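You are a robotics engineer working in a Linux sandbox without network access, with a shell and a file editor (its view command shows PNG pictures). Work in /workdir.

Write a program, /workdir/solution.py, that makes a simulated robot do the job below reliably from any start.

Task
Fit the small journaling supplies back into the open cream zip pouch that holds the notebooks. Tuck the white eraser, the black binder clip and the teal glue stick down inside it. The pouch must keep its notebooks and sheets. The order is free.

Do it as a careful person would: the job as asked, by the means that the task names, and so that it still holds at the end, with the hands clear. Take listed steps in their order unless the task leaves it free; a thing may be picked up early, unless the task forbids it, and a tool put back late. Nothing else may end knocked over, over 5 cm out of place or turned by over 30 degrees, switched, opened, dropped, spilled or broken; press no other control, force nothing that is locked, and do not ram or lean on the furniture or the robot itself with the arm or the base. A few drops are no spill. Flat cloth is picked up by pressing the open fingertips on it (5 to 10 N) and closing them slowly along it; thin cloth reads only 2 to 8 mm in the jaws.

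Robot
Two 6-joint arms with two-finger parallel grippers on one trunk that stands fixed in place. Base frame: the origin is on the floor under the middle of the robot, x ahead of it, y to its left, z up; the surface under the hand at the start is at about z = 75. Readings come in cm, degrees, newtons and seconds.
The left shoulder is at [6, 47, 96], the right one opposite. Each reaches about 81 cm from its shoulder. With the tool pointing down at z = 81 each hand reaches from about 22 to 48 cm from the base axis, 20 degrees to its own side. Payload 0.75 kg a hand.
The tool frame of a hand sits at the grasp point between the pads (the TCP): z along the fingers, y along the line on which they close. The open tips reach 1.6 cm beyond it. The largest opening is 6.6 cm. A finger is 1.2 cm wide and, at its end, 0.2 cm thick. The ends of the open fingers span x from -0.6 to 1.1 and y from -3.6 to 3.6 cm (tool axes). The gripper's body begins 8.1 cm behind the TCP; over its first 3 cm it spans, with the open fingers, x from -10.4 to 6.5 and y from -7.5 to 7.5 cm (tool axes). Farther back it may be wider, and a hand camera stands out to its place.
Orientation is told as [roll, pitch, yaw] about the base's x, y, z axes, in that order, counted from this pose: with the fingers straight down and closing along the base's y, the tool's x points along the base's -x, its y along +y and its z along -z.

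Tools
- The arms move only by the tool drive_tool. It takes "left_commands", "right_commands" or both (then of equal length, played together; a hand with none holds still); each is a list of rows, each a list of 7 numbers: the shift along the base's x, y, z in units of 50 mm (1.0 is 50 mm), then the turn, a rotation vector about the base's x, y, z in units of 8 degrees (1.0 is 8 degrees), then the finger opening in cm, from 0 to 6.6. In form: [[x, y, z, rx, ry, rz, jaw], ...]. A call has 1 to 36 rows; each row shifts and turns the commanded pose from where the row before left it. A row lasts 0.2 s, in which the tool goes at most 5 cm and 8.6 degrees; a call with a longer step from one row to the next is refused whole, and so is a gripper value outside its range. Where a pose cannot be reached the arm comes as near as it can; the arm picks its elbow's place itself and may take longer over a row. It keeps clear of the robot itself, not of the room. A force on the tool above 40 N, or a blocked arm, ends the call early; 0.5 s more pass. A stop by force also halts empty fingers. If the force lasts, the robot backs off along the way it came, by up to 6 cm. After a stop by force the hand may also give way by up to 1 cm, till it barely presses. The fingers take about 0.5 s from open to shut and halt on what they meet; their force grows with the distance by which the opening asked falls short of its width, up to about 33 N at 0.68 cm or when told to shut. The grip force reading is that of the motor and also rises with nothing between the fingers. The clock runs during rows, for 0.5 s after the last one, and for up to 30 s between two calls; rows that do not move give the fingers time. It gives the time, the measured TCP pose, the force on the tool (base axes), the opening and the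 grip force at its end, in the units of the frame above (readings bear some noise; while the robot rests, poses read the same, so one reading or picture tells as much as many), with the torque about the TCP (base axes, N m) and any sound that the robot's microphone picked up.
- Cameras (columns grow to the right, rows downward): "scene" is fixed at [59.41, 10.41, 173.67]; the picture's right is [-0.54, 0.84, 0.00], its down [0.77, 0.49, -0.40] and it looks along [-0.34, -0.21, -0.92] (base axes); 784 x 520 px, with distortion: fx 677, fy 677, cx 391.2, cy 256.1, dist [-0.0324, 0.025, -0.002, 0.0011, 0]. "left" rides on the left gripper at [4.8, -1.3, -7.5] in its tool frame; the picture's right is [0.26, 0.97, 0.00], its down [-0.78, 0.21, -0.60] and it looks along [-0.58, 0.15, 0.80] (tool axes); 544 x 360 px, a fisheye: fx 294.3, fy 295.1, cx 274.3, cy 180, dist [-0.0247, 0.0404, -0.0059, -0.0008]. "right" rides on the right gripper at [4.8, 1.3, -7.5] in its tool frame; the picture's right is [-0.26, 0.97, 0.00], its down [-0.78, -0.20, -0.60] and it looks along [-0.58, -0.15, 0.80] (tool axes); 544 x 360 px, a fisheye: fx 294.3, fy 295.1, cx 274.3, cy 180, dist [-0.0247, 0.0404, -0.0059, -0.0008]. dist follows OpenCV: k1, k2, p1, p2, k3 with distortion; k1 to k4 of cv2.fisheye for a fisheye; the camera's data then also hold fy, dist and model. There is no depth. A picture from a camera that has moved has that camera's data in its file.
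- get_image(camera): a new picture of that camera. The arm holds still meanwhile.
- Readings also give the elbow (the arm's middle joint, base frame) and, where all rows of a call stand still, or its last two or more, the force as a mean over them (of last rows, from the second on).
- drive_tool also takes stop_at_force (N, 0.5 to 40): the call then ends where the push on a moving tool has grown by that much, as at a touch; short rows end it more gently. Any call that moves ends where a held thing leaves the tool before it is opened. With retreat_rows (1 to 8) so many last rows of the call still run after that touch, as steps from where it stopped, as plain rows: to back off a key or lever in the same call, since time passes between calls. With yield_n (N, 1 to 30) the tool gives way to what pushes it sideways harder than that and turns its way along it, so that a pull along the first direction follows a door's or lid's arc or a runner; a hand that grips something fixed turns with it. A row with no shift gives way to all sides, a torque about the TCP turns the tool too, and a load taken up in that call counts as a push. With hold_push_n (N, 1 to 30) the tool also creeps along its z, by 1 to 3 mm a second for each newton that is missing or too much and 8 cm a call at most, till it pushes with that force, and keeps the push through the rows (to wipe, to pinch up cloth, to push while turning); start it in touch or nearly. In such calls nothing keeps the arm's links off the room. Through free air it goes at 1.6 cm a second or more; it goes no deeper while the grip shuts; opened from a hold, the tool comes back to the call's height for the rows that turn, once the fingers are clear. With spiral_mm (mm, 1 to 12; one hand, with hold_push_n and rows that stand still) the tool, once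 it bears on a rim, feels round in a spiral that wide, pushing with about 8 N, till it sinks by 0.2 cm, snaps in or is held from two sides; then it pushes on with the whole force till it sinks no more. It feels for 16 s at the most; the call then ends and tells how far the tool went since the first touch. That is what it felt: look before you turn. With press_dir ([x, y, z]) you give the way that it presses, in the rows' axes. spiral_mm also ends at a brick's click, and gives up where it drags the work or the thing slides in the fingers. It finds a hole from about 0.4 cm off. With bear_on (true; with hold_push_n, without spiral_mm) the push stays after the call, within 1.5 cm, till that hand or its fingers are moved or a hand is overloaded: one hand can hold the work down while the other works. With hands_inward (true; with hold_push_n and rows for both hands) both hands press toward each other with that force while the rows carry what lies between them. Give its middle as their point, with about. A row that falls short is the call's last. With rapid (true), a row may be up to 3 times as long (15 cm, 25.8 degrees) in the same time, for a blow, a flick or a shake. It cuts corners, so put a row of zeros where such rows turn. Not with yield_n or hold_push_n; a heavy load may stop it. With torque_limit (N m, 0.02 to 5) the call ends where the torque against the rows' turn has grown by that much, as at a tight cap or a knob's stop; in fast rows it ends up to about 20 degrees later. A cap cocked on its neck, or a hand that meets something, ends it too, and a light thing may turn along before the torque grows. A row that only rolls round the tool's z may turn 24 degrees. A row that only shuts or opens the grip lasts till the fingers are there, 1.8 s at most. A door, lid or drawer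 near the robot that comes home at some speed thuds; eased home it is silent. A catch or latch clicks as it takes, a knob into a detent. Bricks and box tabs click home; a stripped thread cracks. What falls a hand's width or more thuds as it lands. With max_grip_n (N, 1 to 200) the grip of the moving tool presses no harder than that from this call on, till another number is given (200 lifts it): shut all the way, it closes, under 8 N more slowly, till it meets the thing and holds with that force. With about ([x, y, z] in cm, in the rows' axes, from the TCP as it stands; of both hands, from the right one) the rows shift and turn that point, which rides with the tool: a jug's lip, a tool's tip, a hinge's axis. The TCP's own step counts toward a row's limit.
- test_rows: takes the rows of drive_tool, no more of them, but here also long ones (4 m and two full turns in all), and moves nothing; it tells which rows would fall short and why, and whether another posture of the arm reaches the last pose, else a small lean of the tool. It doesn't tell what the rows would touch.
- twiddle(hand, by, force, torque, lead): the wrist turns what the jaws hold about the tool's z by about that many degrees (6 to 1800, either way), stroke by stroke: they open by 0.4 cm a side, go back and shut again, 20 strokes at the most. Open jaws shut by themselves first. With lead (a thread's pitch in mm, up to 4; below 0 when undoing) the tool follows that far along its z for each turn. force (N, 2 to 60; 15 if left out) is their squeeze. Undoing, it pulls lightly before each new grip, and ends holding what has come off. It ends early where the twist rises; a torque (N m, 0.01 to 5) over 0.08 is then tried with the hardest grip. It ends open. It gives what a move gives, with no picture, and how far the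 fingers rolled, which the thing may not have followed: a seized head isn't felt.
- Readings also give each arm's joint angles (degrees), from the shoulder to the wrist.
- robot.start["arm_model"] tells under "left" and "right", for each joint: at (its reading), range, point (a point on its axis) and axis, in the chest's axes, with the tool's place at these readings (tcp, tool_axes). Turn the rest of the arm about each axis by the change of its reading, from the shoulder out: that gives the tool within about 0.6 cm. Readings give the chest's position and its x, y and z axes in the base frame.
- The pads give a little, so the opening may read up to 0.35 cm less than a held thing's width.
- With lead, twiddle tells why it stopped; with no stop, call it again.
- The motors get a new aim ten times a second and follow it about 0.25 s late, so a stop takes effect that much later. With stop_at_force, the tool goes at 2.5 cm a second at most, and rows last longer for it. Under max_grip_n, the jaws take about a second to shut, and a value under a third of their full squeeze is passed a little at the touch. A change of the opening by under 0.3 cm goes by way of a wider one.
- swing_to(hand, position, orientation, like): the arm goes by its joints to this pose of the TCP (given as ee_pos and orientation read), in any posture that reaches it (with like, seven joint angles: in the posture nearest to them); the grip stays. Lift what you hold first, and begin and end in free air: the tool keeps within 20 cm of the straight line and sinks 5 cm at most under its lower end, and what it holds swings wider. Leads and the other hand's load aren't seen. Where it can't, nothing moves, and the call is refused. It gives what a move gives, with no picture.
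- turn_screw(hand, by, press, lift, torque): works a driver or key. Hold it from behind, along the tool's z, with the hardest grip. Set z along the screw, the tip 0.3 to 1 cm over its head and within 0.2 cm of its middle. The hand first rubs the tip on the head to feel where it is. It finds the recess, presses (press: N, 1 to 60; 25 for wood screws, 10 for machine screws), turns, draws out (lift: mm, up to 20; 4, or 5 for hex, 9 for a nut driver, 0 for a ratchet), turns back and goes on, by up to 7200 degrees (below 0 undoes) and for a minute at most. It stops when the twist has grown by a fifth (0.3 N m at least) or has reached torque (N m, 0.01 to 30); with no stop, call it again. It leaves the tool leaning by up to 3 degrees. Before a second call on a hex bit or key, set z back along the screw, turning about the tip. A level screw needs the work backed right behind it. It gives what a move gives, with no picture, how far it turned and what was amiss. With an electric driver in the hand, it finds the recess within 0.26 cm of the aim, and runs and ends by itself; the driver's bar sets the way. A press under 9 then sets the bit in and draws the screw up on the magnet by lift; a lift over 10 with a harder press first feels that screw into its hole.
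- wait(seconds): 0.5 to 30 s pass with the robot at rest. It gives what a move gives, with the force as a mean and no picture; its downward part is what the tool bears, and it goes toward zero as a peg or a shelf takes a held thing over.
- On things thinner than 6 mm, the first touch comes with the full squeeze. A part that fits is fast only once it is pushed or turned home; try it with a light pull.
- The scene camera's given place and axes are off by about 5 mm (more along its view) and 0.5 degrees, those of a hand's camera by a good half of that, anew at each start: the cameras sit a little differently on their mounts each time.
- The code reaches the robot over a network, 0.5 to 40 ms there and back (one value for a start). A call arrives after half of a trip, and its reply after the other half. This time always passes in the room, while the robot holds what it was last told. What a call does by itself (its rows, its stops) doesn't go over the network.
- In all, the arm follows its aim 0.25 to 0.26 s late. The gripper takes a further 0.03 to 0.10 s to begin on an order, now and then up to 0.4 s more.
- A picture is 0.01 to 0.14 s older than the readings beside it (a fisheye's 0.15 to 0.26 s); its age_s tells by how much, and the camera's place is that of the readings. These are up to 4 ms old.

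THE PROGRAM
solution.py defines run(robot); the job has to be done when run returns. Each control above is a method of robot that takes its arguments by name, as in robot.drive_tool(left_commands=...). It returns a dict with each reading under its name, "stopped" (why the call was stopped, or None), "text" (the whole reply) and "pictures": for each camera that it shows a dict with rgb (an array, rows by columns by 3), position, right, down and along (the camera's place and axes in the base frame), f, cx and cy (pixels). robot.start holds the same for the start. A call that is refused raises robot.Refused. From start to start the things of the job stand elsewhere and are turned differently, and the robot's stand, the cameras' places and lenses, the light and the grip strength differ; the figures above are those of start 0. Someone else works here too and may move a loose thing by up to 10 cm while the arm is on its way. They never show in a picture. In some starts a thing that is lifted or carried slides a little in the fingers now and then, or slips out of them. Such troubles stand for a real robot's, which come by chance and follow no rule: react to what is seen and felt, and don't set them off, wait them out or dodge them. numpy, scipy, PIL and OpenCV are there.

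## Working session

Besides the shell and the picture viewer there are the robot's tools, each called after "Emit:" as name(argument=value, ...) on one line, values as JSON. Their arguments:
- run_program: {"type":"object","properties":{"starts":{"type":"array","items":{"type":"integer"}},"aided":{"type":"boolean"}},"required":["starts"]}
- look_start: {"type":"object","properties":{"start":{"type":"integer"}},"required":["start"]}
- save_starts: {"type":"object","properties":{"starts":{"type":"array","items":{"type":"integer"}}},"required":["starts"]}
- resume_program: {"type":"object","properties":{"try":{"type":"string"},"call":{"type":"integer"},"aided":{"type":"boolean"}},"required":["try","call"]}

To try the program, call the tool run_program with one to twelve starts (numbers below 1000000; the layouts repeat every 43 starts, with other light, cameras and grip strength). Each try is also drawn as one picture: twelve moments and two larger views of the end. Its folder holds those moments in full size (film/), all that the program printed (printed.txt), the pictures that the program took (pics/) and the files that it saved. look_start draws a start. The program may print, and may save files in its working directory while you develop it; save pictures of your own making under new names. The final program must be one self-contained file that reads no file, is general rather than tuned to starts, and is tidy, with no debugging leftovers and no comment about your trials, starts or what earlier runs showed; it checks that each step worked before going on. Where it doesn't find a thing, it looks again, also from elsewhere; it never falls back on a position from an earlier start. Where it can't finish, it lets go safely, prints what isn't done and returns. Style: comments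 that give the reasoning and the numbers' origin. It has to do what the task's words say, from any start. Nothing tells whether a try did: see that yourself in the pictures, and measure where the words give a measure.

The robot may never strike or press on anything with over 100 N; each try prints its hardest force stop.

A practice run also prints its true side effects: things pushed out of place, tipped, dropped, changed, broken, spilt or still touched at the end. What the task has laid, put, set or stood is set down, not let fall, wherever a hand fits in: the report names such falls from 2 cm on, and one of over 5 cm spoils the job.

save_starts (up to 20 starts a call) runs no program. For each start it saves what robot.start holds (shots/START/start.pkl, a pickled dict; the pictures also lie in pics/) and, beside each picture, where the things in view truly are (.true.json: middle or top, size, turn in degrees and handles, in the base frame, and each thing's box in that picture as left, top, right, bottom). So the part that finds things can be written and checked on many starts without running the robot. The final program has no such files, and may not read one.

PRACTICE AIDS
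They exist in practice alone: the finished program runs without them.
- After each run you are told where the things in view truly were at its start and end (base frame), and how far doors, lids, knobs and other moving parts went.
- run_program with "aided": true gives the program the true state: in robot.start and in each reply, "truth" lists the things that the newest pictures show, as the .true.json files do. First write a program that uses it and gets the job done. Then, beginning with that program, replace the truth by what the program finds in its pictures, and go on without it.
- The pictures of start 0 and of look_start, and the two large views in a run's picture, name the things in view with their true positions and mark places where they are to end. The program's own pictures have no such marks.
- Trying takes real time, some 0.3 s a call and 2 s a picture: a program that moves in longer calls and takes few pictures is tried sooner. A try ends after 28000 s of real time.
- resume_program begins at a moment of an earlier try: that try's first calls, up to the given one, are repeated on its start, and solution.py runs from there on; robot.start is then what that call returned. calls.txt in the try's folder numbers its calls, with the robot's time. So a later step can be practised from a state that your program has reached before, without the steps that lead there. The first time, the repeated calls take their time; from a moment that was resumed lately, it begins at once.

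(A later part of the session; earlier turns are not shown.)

View /workdir/runs/026_start29/film.png

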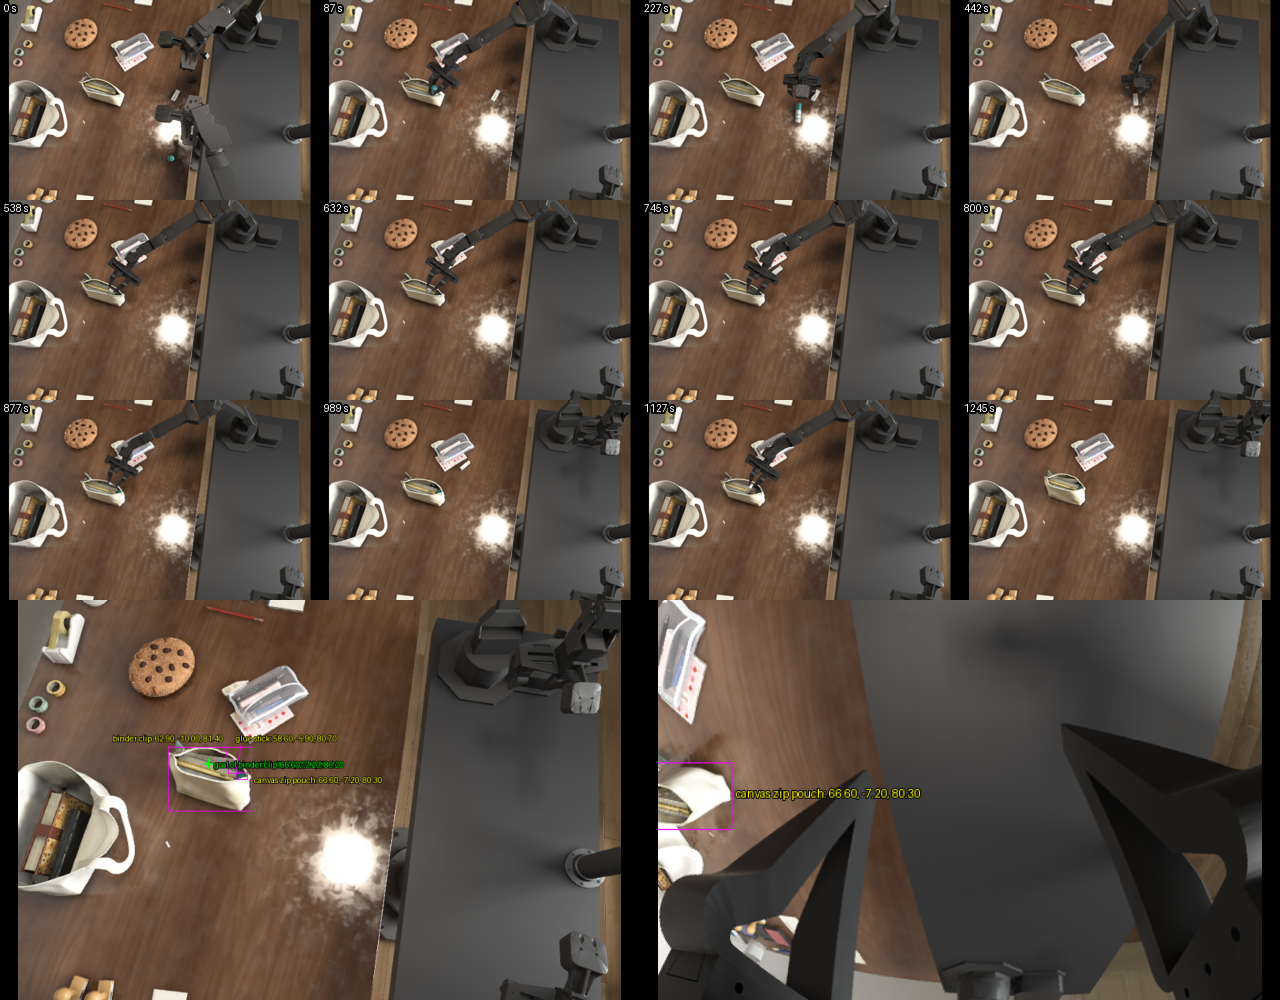

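```bash
cd /workdir && wc -l parts/*.py dev/tail.py && cat parts/50_job.py
```

```text
  102 parts/10_geometry.py
  248 parts/15_vision.py
   83 parts/17_things.py
  210 parts/20_arm.py
  554 parts/50_job.py
   92 dev/tail.py
 1289 total


# ---------------------------------------------------------------- grasps

class Trouble(Exception):
    """A step did not work; the job tidies up and tries again."""


class Impasse(Trouble):
    """Trouble that another try is unlikely to cure."""


def standing(pose):
    return abs(pose.axes[2, 0]) > 0.7


class Grasp:
    """A way to take a thing: the tool's pose, the opening, and how awkward it is."""

    def __init__(self, pose, opening, cost, back):
        self.pose, self.opening, self.cost = pose, opening, cost
        self.back = back    # from the grasp to where the approach begins


def grasps(supply, pose, for_pouch):
    """The grasps of a thing at this pose.

    The gaps in the pouch are slits, so each thing has to go in end first, hanging below the
    fingers. One that lies is taken at its near end with the hand tilted by about 40 degrees;
    rolled over and tilted by 50, the hand then holds it upright and its camera looks down.
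    Grasps that are not for the pouch only serve to move a thing to a better place."""
    length = supply.size[0]
    if standing(pose):
        for heading, (tilt, cost) in product(range(0, 360, 10), ((50, 0), (58, 3)) if for_pouch else ((50, 0), (20, 2), (0, 2))):
            # 1 cm below the top the pads lie on the cap's straight side, and stay above the rim later.
            tcp = pose.origin + (length / 2 - 1.0) * UP + 0.05 * level(heading)
            yield Grasp(Pose(tcp, hand_axes(heading, tilt, tilt > 45)), OPEN, cost, 6 * UP)
        return
    width = supply.extent(pose.axes, level(pose.heading + 90))
    if for_pouch:    # the glue stick by its cap, past the rounded end; the clip by its spine, so the thin handles lead
        end = length / 2 - (1.2 if supply is GLUE else 0.6)
        holds = [(0, -end)] + [(180, end)] * (supply is ERASER)
        tilts, leans = ((38, 0), (32, 3)), [0]
    else:
        holds = list(product((0, 180), [-1.8] if supply is CLIP else [0, -1.8, 1.8]))
        tilts, leans = ((15, 0), (0, 1), (30, 1), (-15, 3)), (0, -12, 12)
    for (flip, along), (tilt, cost), skew, lean, spare in product(holds, tilts, (0, -14, 14), leans, (3.8, 2.0)):
        heading, opening = pose.heading + flip + skew, min(OPEN, width + spare)
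        axes = turn(level(heading) * lean) @ hand_axes(heading, tilt)
        tcp = pose.place([along, 0, 0]) - axes @ [0.35, 0, 1.0]    # the middle of the pads' last 1.2 cm
        tips = grid_points([-0.2, 1.0], [-opening / 2, opening / 2], [1.6]) @ axes.T
        yield Grasp(Pose(at_height(tcp, TABLE + 0.1 - tips[:, 2].min()), axes), opening,
                    cost + abs(skew) / 2 + abs(lean) + 3 * (3.8 - spare) + abs(along) * (not for_pouch),
                    5 * UP - level(heading) * max(tilt, 0) / 12)    # so that the camera keeps the thing in view


class Load:
    """A thing in the jaws; its pose is in tool axes."""

    def __init__(self, supply, pose):
        self.supply, self.pose = supply, pose
        self.corners = pose.place(supply.corners)
        self.down = pose.axes[:, 0] * np.sign(pose.axes[:, 0] @ pose.origin)
        self.foot = pose.origin + self.down * supply.size[0] / 2
        # How the hand has to tilt, and to lean sideways, for the thing to hang upright.
        self.tilt, self.lean = bearing([self.down[2], -self.down[0]]), np.degrees(np.arcsin(self.down[1]))


# ---------------------------------------------------------------- the job

POUCH_QUALITY = 0.3    # the least that its rim gets in a clear view
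# Where to look from above when the scene camera gives no lead: each look takes in 25 by 30 cm.
SURVEY = [np.array([x, y, TABLE + 1]) for x, y in product((30, 48), (0, -22, 22, -40, 40))]

# Where the foot of each thing enters the mouth, and where it then goes down, in the pouch's frame.
# The notebooks fill the middle. The glue stick fits the gap between their near ends (x = -7.2)
# and the beak; on the way it passes over a tab that stands 0.6 cm proud. The flat things fit
# between the notebooks (y = -2.3) and the loose sheets along the right wall, which give way
# when the foot pushes them from inside. A foot higher than -0.3 would pass over the rim.
ROUTES = {GLUE: np.array([(-6.3, 0.2, -0.55), (-8.25, 0.2, -1.15)]),
          ERASER: np.array([(2.2, -0.3, -1.2), (2.2, -3.3, -1.6)]),
          CLIP: np.array([(-1.2, -1.2, -1.65), (-1.2, -3.4, -1.65)])}
HOP = 0.45    # the flat things enter this far above a notebook, the yellow and the grey one
HOVER = np.array([-4.5, 0.2, 1.3])    # with the foot here, a third of the rim shows past the fingers
# Once in its gap, the glue stick goes back against the books: the wall under the beak slopes
# inward, and a foot that runs along it drags the canvas down.
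SNUG = 0.6


class Job:
    def __init__(self, robot):
        self.robot = robot
        self.arms = [Arm(robot, "left"), Arm(robot, "right")]
        self.pouch, self.pouch_missing = None, False
        self.left_out = list(ROUTES)
        self.on_table = {}    # supply: the pose at which it was last seen
        self.failed_grasps, self.moved = [], []
        self.hangings = {}    # kept, since they take long to work out
        self.scene = None
        self.random = np.random.default_rng(0)

    # ------------------------------------------------------------ finding

    def look_at_scene(self):
        for arm in self.arms:
            if not arm.load:
                arm.park()
        self.scene = Picture(self.robot.get_image(camera="scene")["pictures"]["scene"])

    def look_down(self, spot):
        """A picture of this spot from as close as a hand can safely get.

        It looks aslant by some 25 degrees, since the lamp is mirrored in what lies right below,
        and each time from another side, in case something was in the way."""
        choices = []
        free = [arm for arm in self.arms if not arm.load]
        for arm, swivel, (tilt, camera_up) in product(free, range(-90, 91, 30), ((0, False), (50, True))):
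            axes = hand_axes(bearing(spot - arm.shoulder) + swivel, tilt, camera_up)
            pose = Pose(UP * (CLEAR_HEIGHT - arm.lowest(Pose(np.zeros(3), axes))), axes)
            camera = pose @ arm.mount
            ray = camera.axes @ [0, -0.25, 1]    # the fingers hide the picture's lower half
            ray *= (spot[2] - camera.origin[2]) / ray[2]
            pose = pose.shifted(spot - camera.origin - ray)
            if arm.ease(pose) > 0 and pose.origin[0] > 15:
                effort = np.abs(arm.inverse(pose) - arm.q).max() / 60 + abs(swivel) / 60 - min(arm.ease(pose), 15) / 5
                choices.append((effort + self.random.uniform(0, 2), arm, pose))
        if choices:
            _, arm, pose = min(choices, key=lambda choice: choice[0])
            arm.jaw = OPEN
            self.travel(arm, pose)
            return arm.look()

    def find_pouch(self):
        pictures = chain([self.scene], (self.look_down(at_height(spot + 10 * AHEAD, RIM)) for spot in SURVEY[5:]))
        for picture in filter(None, pictures):
            found = search(picture, POUCH_SHAPE, POUCH_REST, 2, 3000)
            if self.pouch:    # once its mouth is bent, it may match as well the wrong way round
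                found = [seen for seen in found if abs(wrap(seen.pose.heading - self.pouch.heading)) < 110]
                found.append(refit(picture, POUCH_SHAPE, self.pouch, 0.5, 0.1, 0.1, 2))
            seen = max(found, key=lambda seen: seen.quality)
            self.pouch_missing = seen.quality < POUCH_QUALITY
            if not self.pouch_missing:
                self.pouch = Pose.upright(at_height(seen.pose.origin, RIM), seen.pose.heading)
                return
        raise Impasse("the pouch is not to be seen")

    def candidates(self, picture, supply):
        """Sightings of a supply, the best first, set level on the table. Not in or on the pouch."""
        found = []
        for rank, rest in enumerate(supply.rests):
            for seen in search(picture, supply.shape, rest, 5 - 3 * rank):
                ray = seen.pose.origin - picture.camera.origin
                spot = picture.camera.origin + ray * (rest.origin[2] - picture.camera.origin[2]) / ray[2]
                seen.pose = Pose.upright(at_height(spot, 0), 0 if standing(rest) else seen.pose.heading) @ rest
                seen.quality -= 0.08 * rank * (supply is ERASER)    # flat or on edge, it looks much the same
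                sight = np.linspace(spot, spot + ray * (BOOKS - spot[2]) / ray[2], 8)
                if (min(block.distance(spot) for block in [PLATFORM, *pouch_blocks(self.pouch)]) > 0.5
                        and pouch_blocks(self.pouch)[0].distance(sight) > -0.3
                        and min(np.linalg.norm(spot - arm.shoulder) for arm in self.arms) < 76):
                    found.append(seen)
        return sorted(filter(supply.likely, found), key=lambda seen: -seen.quality - seen.relief / 2)

    def glare(self):
        """Where the lamp's reflection blinds the scene camera."""
        ground = grid_points(np.arange(20, 60), np.arange(-35, 35), [TABLE]).reshape(40, 70, 3)
        brightness = cv2.blur(sample(self.scene.rgb, self.scene.pixels(ground)).min(-1), (7, 7))
        return ground.reshape(-1, 3)[brightness.argmax()]

    def locate(self, supply):
        """Leads come from the scene camera; only a hand's close look is believed."""
        self.look_at_scene()
        self.find_pouch()
        from_scene = self.candidates(self.scene, supply)
        sure = [seen.pose for seen in from_scene[:1] if supply.certain(seen)]
        leads = ([pose.origin for pose in sure]
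                 + [pose.origin for other, pose in self.on_table.items() if other is supply]
                 + [self.glare()] + [seen.pose.origin for seen in from_scene[:3]] + SURVEY)
        visited = []
        while leads and len(visited) < 18:
            spot = leads.pop(0)
            if sum(np.linalg.norm((spot - other)[:2]) < 5 for other in visited) > 1:
                continue
            visited.append(spot)
            picture = self.look_down(spot)
            for seen in self.candidates(picture, supply)[:1] if picture else []:
                agrees = any(alike(pose, seen.pose, 4, 20) for pose in sure)
                if (agrees or supply.certain(seen)) and np.linalg.norm((seen.pose.origin - spot)[:2]) < 10:
                    self.on_table = {other: self.sharpened(other, near.pose) for other in self.left_out if other is not supply
                                     for near in self.candidates(picture, other)[:1] if other.certain(near)}
                    return self.sharpened(supply, seen.pose)
                leads.insert(0, seen.pose.origin)
        raise Impasse("it is not to be seen")

    def sharpened(self, supply, pose):
        """A hand's camera places a thing up to 3 cm off; the scene camera, if it shows it, half that."""
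        seen = fit(self.scene, supply.shape, pose, np.diag([1.4, 1.4, 0.1]), [3 * UP])
        return Pose(at_height(seen.pose.origin, pose.origin[2]), pose.axes) if supply.certain(seen) else pose

    # ------------------------------------------------------------ planning

    def clearance(self, points):
        things = [Block(pose, -supply.size / 2, supply.size / 2) for supply, pose in self.on_table.items()]
        return min(block.distance(points) for block in [PLATFORM, *pouch_blocks(self.pouch), *things])

    def comfort(self, arm, grasp):
        """How much room the joints and the hand have all along the approach; None if too little."""
        start = grasp.pose.shifted(grasp.back)
        ease = min(arm.ease(grasp.pose), arm.ease(start), arm.ease(arm.raised(start)) + 6)
        if ease < 3:
            return None
        outline = np.vstack([HAND_BODY, finger_points(grasp.opening)])
        room = self.clearance(np.vstack([grasp.pose.shifted(shift).place(outline) for shift in (0, grasp.back / 2, grasp.back, 4 * UP)]))
        # From one side the window's glare may hide a thing that shows well from another.
        failures = sum(alike(failed, grasp.pose, 3, 25) for failed in self.failed_grasps)
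        return min(ease, 15) + 8 * min(room, 2.5) - grasp.cost - 13 * failures if room > 0.6 else None

    def hanging(self, arm, load):
        """(merit up to 0, tool axes) for holding the load over the pouch; None where the arm cannot.

        The round thing has to hang upright but may face any way, best aslant, where the fingers
        leave most of the mouth in view. The flat ones have to face the wall but may slant along
        it, which brings the wrist up to 6 cm nearer. That matters: with the elbow under 30 degrees,
        friction alone reads as a force stop, and the wrist's error grows well before that."""
        entry, spot = ROUTES[load.supply]
        best_heading, swivels, slants, strictness = ((55, range(-40, 45, 10), [0], 0.1) if load.supply is GLUE
                                                     else (88, (0, -8, 8, -16), (0, 6, 12, 18), 0.4))
        inward = self.pouch.axes[:, 1] * np.sign(self.pouch.local(arm.shoulder)[0])
        choices = []
        for swivel, slant, steeper in product(swivels, slants, (0, 5)):
            heading = self.pouch.heading - arm.side * (best_heading + swivel)
            axes = (turn(inward * slant) @ turn(level(heading) * load.lean)
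                    @ hand_axes(heading, np.clip(load.tilt, 42, 60) + steeper, True))
            poses = [Pose(self.pouch.place(place) - axes @ load.foot, axes)
                     for place in (HOVER + 2 * UP, at_height(entry, 1), at_height(spot, -6.5))]
            ease = min(map(arm.ease, [*poses, self.lookout(load, axes)]))
            elbow = min(arm.inverse(pose)[2] for pose in poses)
            if ease > 1 and elbow > 35:
                choices.append((min(ease - 12, 0) + min(elbow - 52, 0) / 2 - abs(swivel) * strictness - slant / 4 - steeper, axes))
        return max(choices, key=lambda choice: choice[0], default=None)

    def lookout(self, load, axes):
        """Short of the pouch by so much that its whole mouth shows above the fingers."""
        short = level(bearing(axes[:, 2])) * (10 if load.supply is GLUE else 8)
        return Pose(self.pouch.place([-1.5, 0, CLEAR_HEIGHT - RIM]) - short - axes @ load.foot, axes)

    def plans(self, supply, pose, for_pouch, plain=False):
        """(comfort, arm, grasp), the best first."""
        found = []
        for arm, grasp in product(self.arms, grasps(supply, pose, for_pouch)):
            if plain and grasp.cost > 3:
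                continue
            load = Load(supply, grasp.pose.inverse() @ pose)
            key = self.pouch, arm, supply, round(load.tilt / 3)
            if for_pouch and key not in self.hangings:
                self.hangings[key] = self.hanging(arm, load)
            hanging = self.hangings[key] if for_pouch else [0]
< truncated lines 265-276 >
...t(costs) if self.clearance(spots[index] + 0.5 * UP) > 6.5]

    def plan_move(self, supply, pose):
        """A grasp, and a pose to set the thing down at from which it can be taken for the pouch."""
        moves = self.plans(supply, pose, False)
        moves = [plan for arm in self.arms for flip in (True, False)
                 for plan in [plan for plan in moves if plan[1] is arm and (plan[2].pose.axes[:, 1] @ pose.axes[:, 1] > 0) == flip][:2]]
        best = None
        for rank, spot in enumerate(self.free_spots(pose.origin)):
            for spin in range(0, 360, 360 if standing(pose) else 30):
                target = Pose(at_height(spot, pose.origin[2]), turn(UP * spin) @ pose.axes)
                for comfort, arm, grasp in moves:
                    there = target @ pose.inverse() @ grasp.pose
                    after = self.comfort(arm, Grasp(there, grasp.opening, 0, 4 * UP))
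                    if after is not None and (plans := self.plans(supply, target, True, plain=True)):
                        # Better well in from the table's edge, which can lie as far out as x = 21.
                        merit = comfort + after + 2 * plans[0][0] - rank / 2 - max(0, 33 - spot[0])
                        if not best or merit > best[0]:
                            best = merit, arm, grasp, there
            if best and rank > 8:
                break
        return best[1:] if best else None

    # ------------------------------------------------------------ handling

    def travel(self, arm, goal):
        for other in self.arms:
            if other is not arm:
                other.park()
        arrived = any(arm.swing(arm.inverse(arm.raised(goal))) for _ in range(3)) and arm.line(goal, step=2)
        self.check_grip(arm)
        if not arrived:
            raise Trouble("the arm was stopped on its way")

    def check_grip(self, arm):
        if arm.load and arm.gap < 0.6:
            arm.load = None
            raise Trouble("it slipped out of the fingers")

    def take(self, supply, pose, arm, grasp):
        """Close in under the hand's camera, which errs just as the fingers do, and grip."""
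        grip = pose.inverse() @ grasp.pose
        self.failed_grasps.append(grasp.pose)    # until the jaws hold it
        arm.jaw = grasp.opening
        self.travel(arm, grasp.pose.shifted(grasp.back))
        planned = pose.origin
        # Once it is found, little is asked: close up, the hand shades it; bare table gets under 0.1.
        for share, doubt, least in ((0.4, 1.5, 0.75 * supply.quality), (0, 0.5, 0.22), (0, 0.3, 0.22)):
            picture, doubts = arm.look(), (doubt, doubt, 1 + doubt, 1 + 4 * doubt, 6000)
            seen = refit(picture, supply.shape, pose, *doubts)
            # With the wrist 8 degrees off, a thing shows 5 cm from its place.
            if seen.quality < least or np.linalg.norm(seen.pose.origin - planned) > 6.5:
                raise Trouble("it is no longer where it was")
            if supply is CLIP and share and grip.axes[0, 2] > 0.4:    # from behind, its handles show plainly
                if refit(picture, supply.shape, seen.pose @ CLIP_REVERSED, *doubts).quality > seen.quality - 0.05:
                    raise Trouble("it may lie the other way round")
            pose = seen.pose
            goal = (pose @ grip).shifted(share * grasp.back)
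            if arm.miss(goal) > 0.3 and not arm.line(goal, step=1.0 if share else 0.4):
                raise Trouble("the fingers met something")
        if not standing(pose):    # the camera's mount may be 0.5 cm off, half the eraser's height
            arm.bob(-0.8, give=0.3)
        arm.set_jaws(0)
        held = arm.pose.inverse() @ pose
        # The jaws draw it to their middle and turn it square to the pads.
        square = np.argmax(np.abs(held.axes[1]))
        twist = np.cross(held.axes[:, square] * np.sign(held.axes[1, square]), LEFT) if supply is not GLUE else held.axes[1, 0] * np.cross(LEFT, held.axes[:, 0])
        held = Pose(held.origin * [1, 0, 1], turn(np.degrees(twist)) @ held.axes)
        width = supply.size[1 if supply is GLUE else square]
        if not width - 0.65 < arm.gap < width + 0.25:    # the pads give by up to 0.35 cm
            raise Trouble("the grip is not sound")
        arm.load, arm.source = Load(supply, held), arm.pose
        self.failed_grasps.pop()
        arm.line(arm.pose.shifted(3 * UP), step=1)
        self.check_grip(arm)

    def let_go(self, arm):
        """Open just enough to free the thing, and draw back along the fingers."""
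        arm.load = None
        arm.set_jaws(min(OPEN, arm.gap + 0.9))
        back = -arm.pose.axes[:, 2]
        arm.line(arm.pose.shifted(2 * back + UP), arm.pose.shifted(3 * back + 5 * UP), step=1)
        arm.jaw = OPEN

    def set_down(self, arm, goal):
        self.travel(arm, goal.shifted(2 * UP))
        arm.line(goal.shifted(-2 * UP), step=0.5, give=0.6)
        self.let_go(arm)

    def fetch(self, supply):
        """The arm that now holds the supply ready for the pouch, or None if it only moved it."""
        pose = self.locate(supply)
        direct = self.plans(supply, pose, True)
        good_enough = 12 - 10 * self.moved.count(supply)    # of 35 for the most comfortable grasp
        move = None if direct and direct[0][0] > good_enough else self.plan_move(supply, pose)
        if move:
            arm, grasp, there = move
            self.take(supply, pose, arm, grasp)
            self.set_down(arm, there)
            self.moved.append(supply)
            return None
        if not direct:
            raise Impasse("no hand can get at it")
        _, arm, grasp = direct[0]
        self.take(supply, pose, arm, grasp)
        return arm

    def check_load(self, arm, picture):
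        """It may have slid or turned in the jaws: see where it is now.

        It shows nearly end on, so a fit from one start may lose its far end behind the near one.
        Of the glossy clip too little shows to tell a turn; between the flat pads it hardly turns."""
        self.check_grip(arm)
        load, supply, axes, picture = arm.load, arm.load.supply, arm.pose.axes.T, picture.unmasked()
        swings = [(0, 0)] if supply is CLIP else product(range(-10, 11, 5), range(-8, 9, 4) if supply is GLUE else [0])
        guesses = [Pose(np.zeros(3), turn(LEFT * tilt + np.cross(load.down, LEFT) * lean)) @ load.pose for tilt, lean in swings]
        doubts = axes * [[0.4], [0.2], [0.4]], axes * {GLUE: [[2], [3], [2]], ERASER: [[1], [3], [1]], CLIP: 1}[supply]
        seen = max((fit(picture, supply.held_shape, arm.pose @ guess, *doubts, 2000) for guess in guesses),
                   key=lambda seen: (seen.quality - 0.7 * supply.quality) * seen.length)
        if seen.quality > 0.75 * supply.quality:
            arm.load = Load(supply, arm.pose.inverse() @ seen.pose)

    def better_view(self, arm, picture, pouch):
        """The hand's pose, a little shifted, from which the most of the rim shows."""
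        room = cv2.distanceTransform(np.pad(np.uint8(picture.free[1:-1, 1:-1]), 1), cv2.DIST_L2, 3)
        shifts = grid_points(range(-6, 7), range(-6, 7), (0, 2))
        pixels = picture.pixels(pouch.place([*RIM_LEFT, *RIM_RIGHT]) - shifts[:, None])
        merits = np.minimum(sample(room, pixels) / 10, 1).mean(1) - 0.015 * np.linalg.norm(shifts, axis=1)
        poses = (arm.pose.shifted(shift) for shift in shifts[np.argsort(-merits)])
        return next((pose for pose in poses if arm.ease(pose) > 0), arm.pose)

    def reckon(self, arm, seen):
        """The pouch's pose in this arm's own reckoning, which is some degrees and centimetres off.

        The seen tilt, and most of the turn, is the wrist's error. It is undone about the load's
        foot, whose place in the pouch's frame the picture tells truly."""
        foot = arm.pose.place(arm.load.foot)
        heading = self.pouch.heading + 0.3 * wrap(seen.pose.heading - self.pouch.heading)
        return Pose.upright(foot - turn(UP * heading) @ seen.pose.local(foot), heading)

    def sight_pouch(self, arm):
        """Bring the load over the mouth. Gives the tool's axes for the way in, and the pouch's pose."""
        for attempt in range(4):
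            if not (hanging := self.hanging(arm, arm.load)):
                raise Impasse("the pouch is out of this arm's reach")
            axes = hanging[1]
            self.travel(arm, self.lookout(arm.load, axes))
            picture = arm.look()
            seen = refit(picture, POUCH_SHAPE, self.pouch, 1.3, 0.8, 2.5, 2.5, 8000)
            if seen.in_view < 0.9:
                arm.line(self.better_view(arm, picture, seen.pose), step=2)
                seen = refit(arm.look(), POUCH_SHAPE, seen.pose, 0.6, 0.6, 2, 2, 8000)
            if seen.quality > POUCH_QUALITY and seen.in_view > 0.6:
                # The arm's error changes by a centimetre on the way there, so look once more.
                hover = Pose(self.reckon(arm, seen).place(HOVER) - axes @ arm.load.foot, axes)
                arm.line(hover.shifted(2 * UP), hover, step=1.5)
                picture = arm.look()
                assumed = arm.load.down
                self.check_load(arm, picture)
                if arm.load.down @ assumed < np.cos(np.radians(7)) and attempt == 0:
                    continue
                seen = fit(picture, POUCH_SHAPE, seen.pose, 0.7 * np.eye(3), np.diag([1.5, 1.5, 2]), 8000)
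                if seen.quality > POUCH_QUALITY:
                    return axes, self.reckon(arm, seen)
            self.look_at_scene()
            self.find_pouch()
        raise Trouble("the pouch does not show clearly")

    def tuck(self, arm):
        """Lead the load's foot into the mouth, across the tops of the books, and down beside them."""
        supply = arm.load.supply
        entry, spot = ROUTES[supply]
        onward = level(bearing(spot - entry))
        axes, pouch = self.sight_pouch(arm)

        def foot_at(place):
            return Pose(pouch.place(place) - axes @ arm.load.foot, axes)

        def foot():
            return pouch.local(arm.pose.place(arm.load.foot))

        arm.creep(foot_at(at_height(entry, 0.7)))
        if supply is GLUE:
            if not arm.line(foot_at(entry), step=0.3, give=0.6):
                raise Trouble("it meets something in the mouth")
        else:
            # The picture tells a flat thing's height only to 0.5 cm, so its foot feels for the books.
            # What the picture got wrong lies along the line of sight.
            touched = not arm.bob(entry[2] - HOP - 2.2 - foot()[2], give=0.5)
            error = foot()[2] - (entry[2] - HOP)
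            if not touched or abs(error) > 1.5:
                raise Trouble("the notebooks are not where they seemed")
            sight = axes @ (arm.load.foot - arm.mount.origin)
            pouch = pouch.shifted(sight * error / sight[2])
            arm.bob(HOP)
        for _ in range(5):
            self.check_grip(arm)
            arm.creep(foot_at(spot))
            if arm.bob(min(spot[2], -1.2) - 1.6 - foot()[2], give=0.5):
                break
            spot = at_height(spot + 0.4 * onward, min(foot()[2] + HOP, -0.8))
            arm.bob(HOP)
        else:
            arm.creep(foot_at(at_height(entry, -0.6)))
            raise Trouble("it finds no gap")
        if supply is GLUE:
            for attempt in range(3):
                back = spot - SNUG * (1 + attempt / 2) * onward
                arm.line(foot_at(at_height(back, -3.6)), step=0.7)
                arm.line(foot_at(at_height(back, 0.5 - 0.3 * attempt + (axes @ arm.load.foot)[2])), step=0.6, give=1.1)
                if self.sinks(arm):
                    break
                arm.set_jaws(0)
        else:
            arm.line(foot_at(at_height(spot, -0.5 + (axes @ arm.load.foot)[2])), step=0.4, give=0.9)
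            if not self.sinks(arm):
                self.poke(arm)
        self.let_go(arm)

    def sinks(self, arm):
        """Open the jaws, and feel whether the load has slid down out of them."""
        width = arm.gap
        arm.set_jaws(width + 0.9)
        arm.set_jaws(max(0, width - 0.9))
        return arm.gap < max(0.6, width - 0.5)

    def poke(self, arm):
        """Push a thing that the rim has caught on down, with the fingertips on its top."""
        arm.set_jaws(arm.gap + 0.9)
        arm.bob(3)
        arm.set_jaws(0.8)
        arm.bob(-3, give=0.8)

    def confirm(self, supply):
        """The glue stick's cap has to show in the beak. The flat things sink out of sight,
        so they count as in when they do not show on the table beside their way in."""
        self.look_at_scene()
        self.find_pouch()
        if supply is GLUE:
            beak = grid_points(np.arange(-9.5, -6.5, 0.2), np.arange(-1, 1.5, 0.2), [0])
            if (sample(self.scene.layer(0.8)[0], self.scene.pixels(self.pouch.place(beak))[None]) @ TEAL > 0.5).mean() < 0.03:
                raise Trouble("its cap does not show in the pouch")
            return
        beside = at_height(self.pouch.place([ROUTES[supply][0, 0], -8, 0]), TABLE + 1)
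        for picture in filter(None, [self.scene, self.look_down(beside)]):
            if any(supply.certain(seen) and np.linalg.norm(seen.pose.origin - beside) < 9 for seen in self.candidates(picture, supply)):
                raise Trouble("it went down outside the pouch")

    def recover(self):
        for arm in self.arms:
            if not arm.load and arm.jaw < OPEN:
                arm.set_jaws(min(OPEN, max(arm.jaw, arm.gap + 1.5)))
            arm.rise()

    def stow(self, supply):
        """Try up to six times; then put back whatever is still held."""
        hopeless = 0
        for _ in range(6):
            try:
                arm = next((arm for arm in self.arms if arm.load), None) or self.fetch(supply)
                if arm:
                    self.tuck(arm)
                    self.confirm(supply)
                    self.left_out.remove(supply)
                    return
            except (Trouble, self.robot.Refused) as trouble:
                print(f"{supply.name}: {trouble}")
                self.recover()
                hopeless += isinstance(trouble, Impasse)
                if hopeless == 2:
                    break
        for arm, _ in product(self.arms, range(3)):
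            if arm.load:
                with suppress(Trouble, self.robot.Refused):
                    self.set_down(arm, arm.source)


def run(robot):
    job = Job(robot)
    # The glue stick goes first: once the others have pushed the notebooks about, its gap squeezes it out.
    # What fails gets a second round, when the others are out of its way.
    for supply in [GLUE, ERASER, CLIP] * 2:
        if supply in job.left_out and not job.pouch_missing:
            job.stow(supply)
    job.look_at_scene()
    names = ", ".join(supply.name for supply in job.left_out)
    print(f"Not in the pouch: {names}." if names else "All three are in the pouch.")
```

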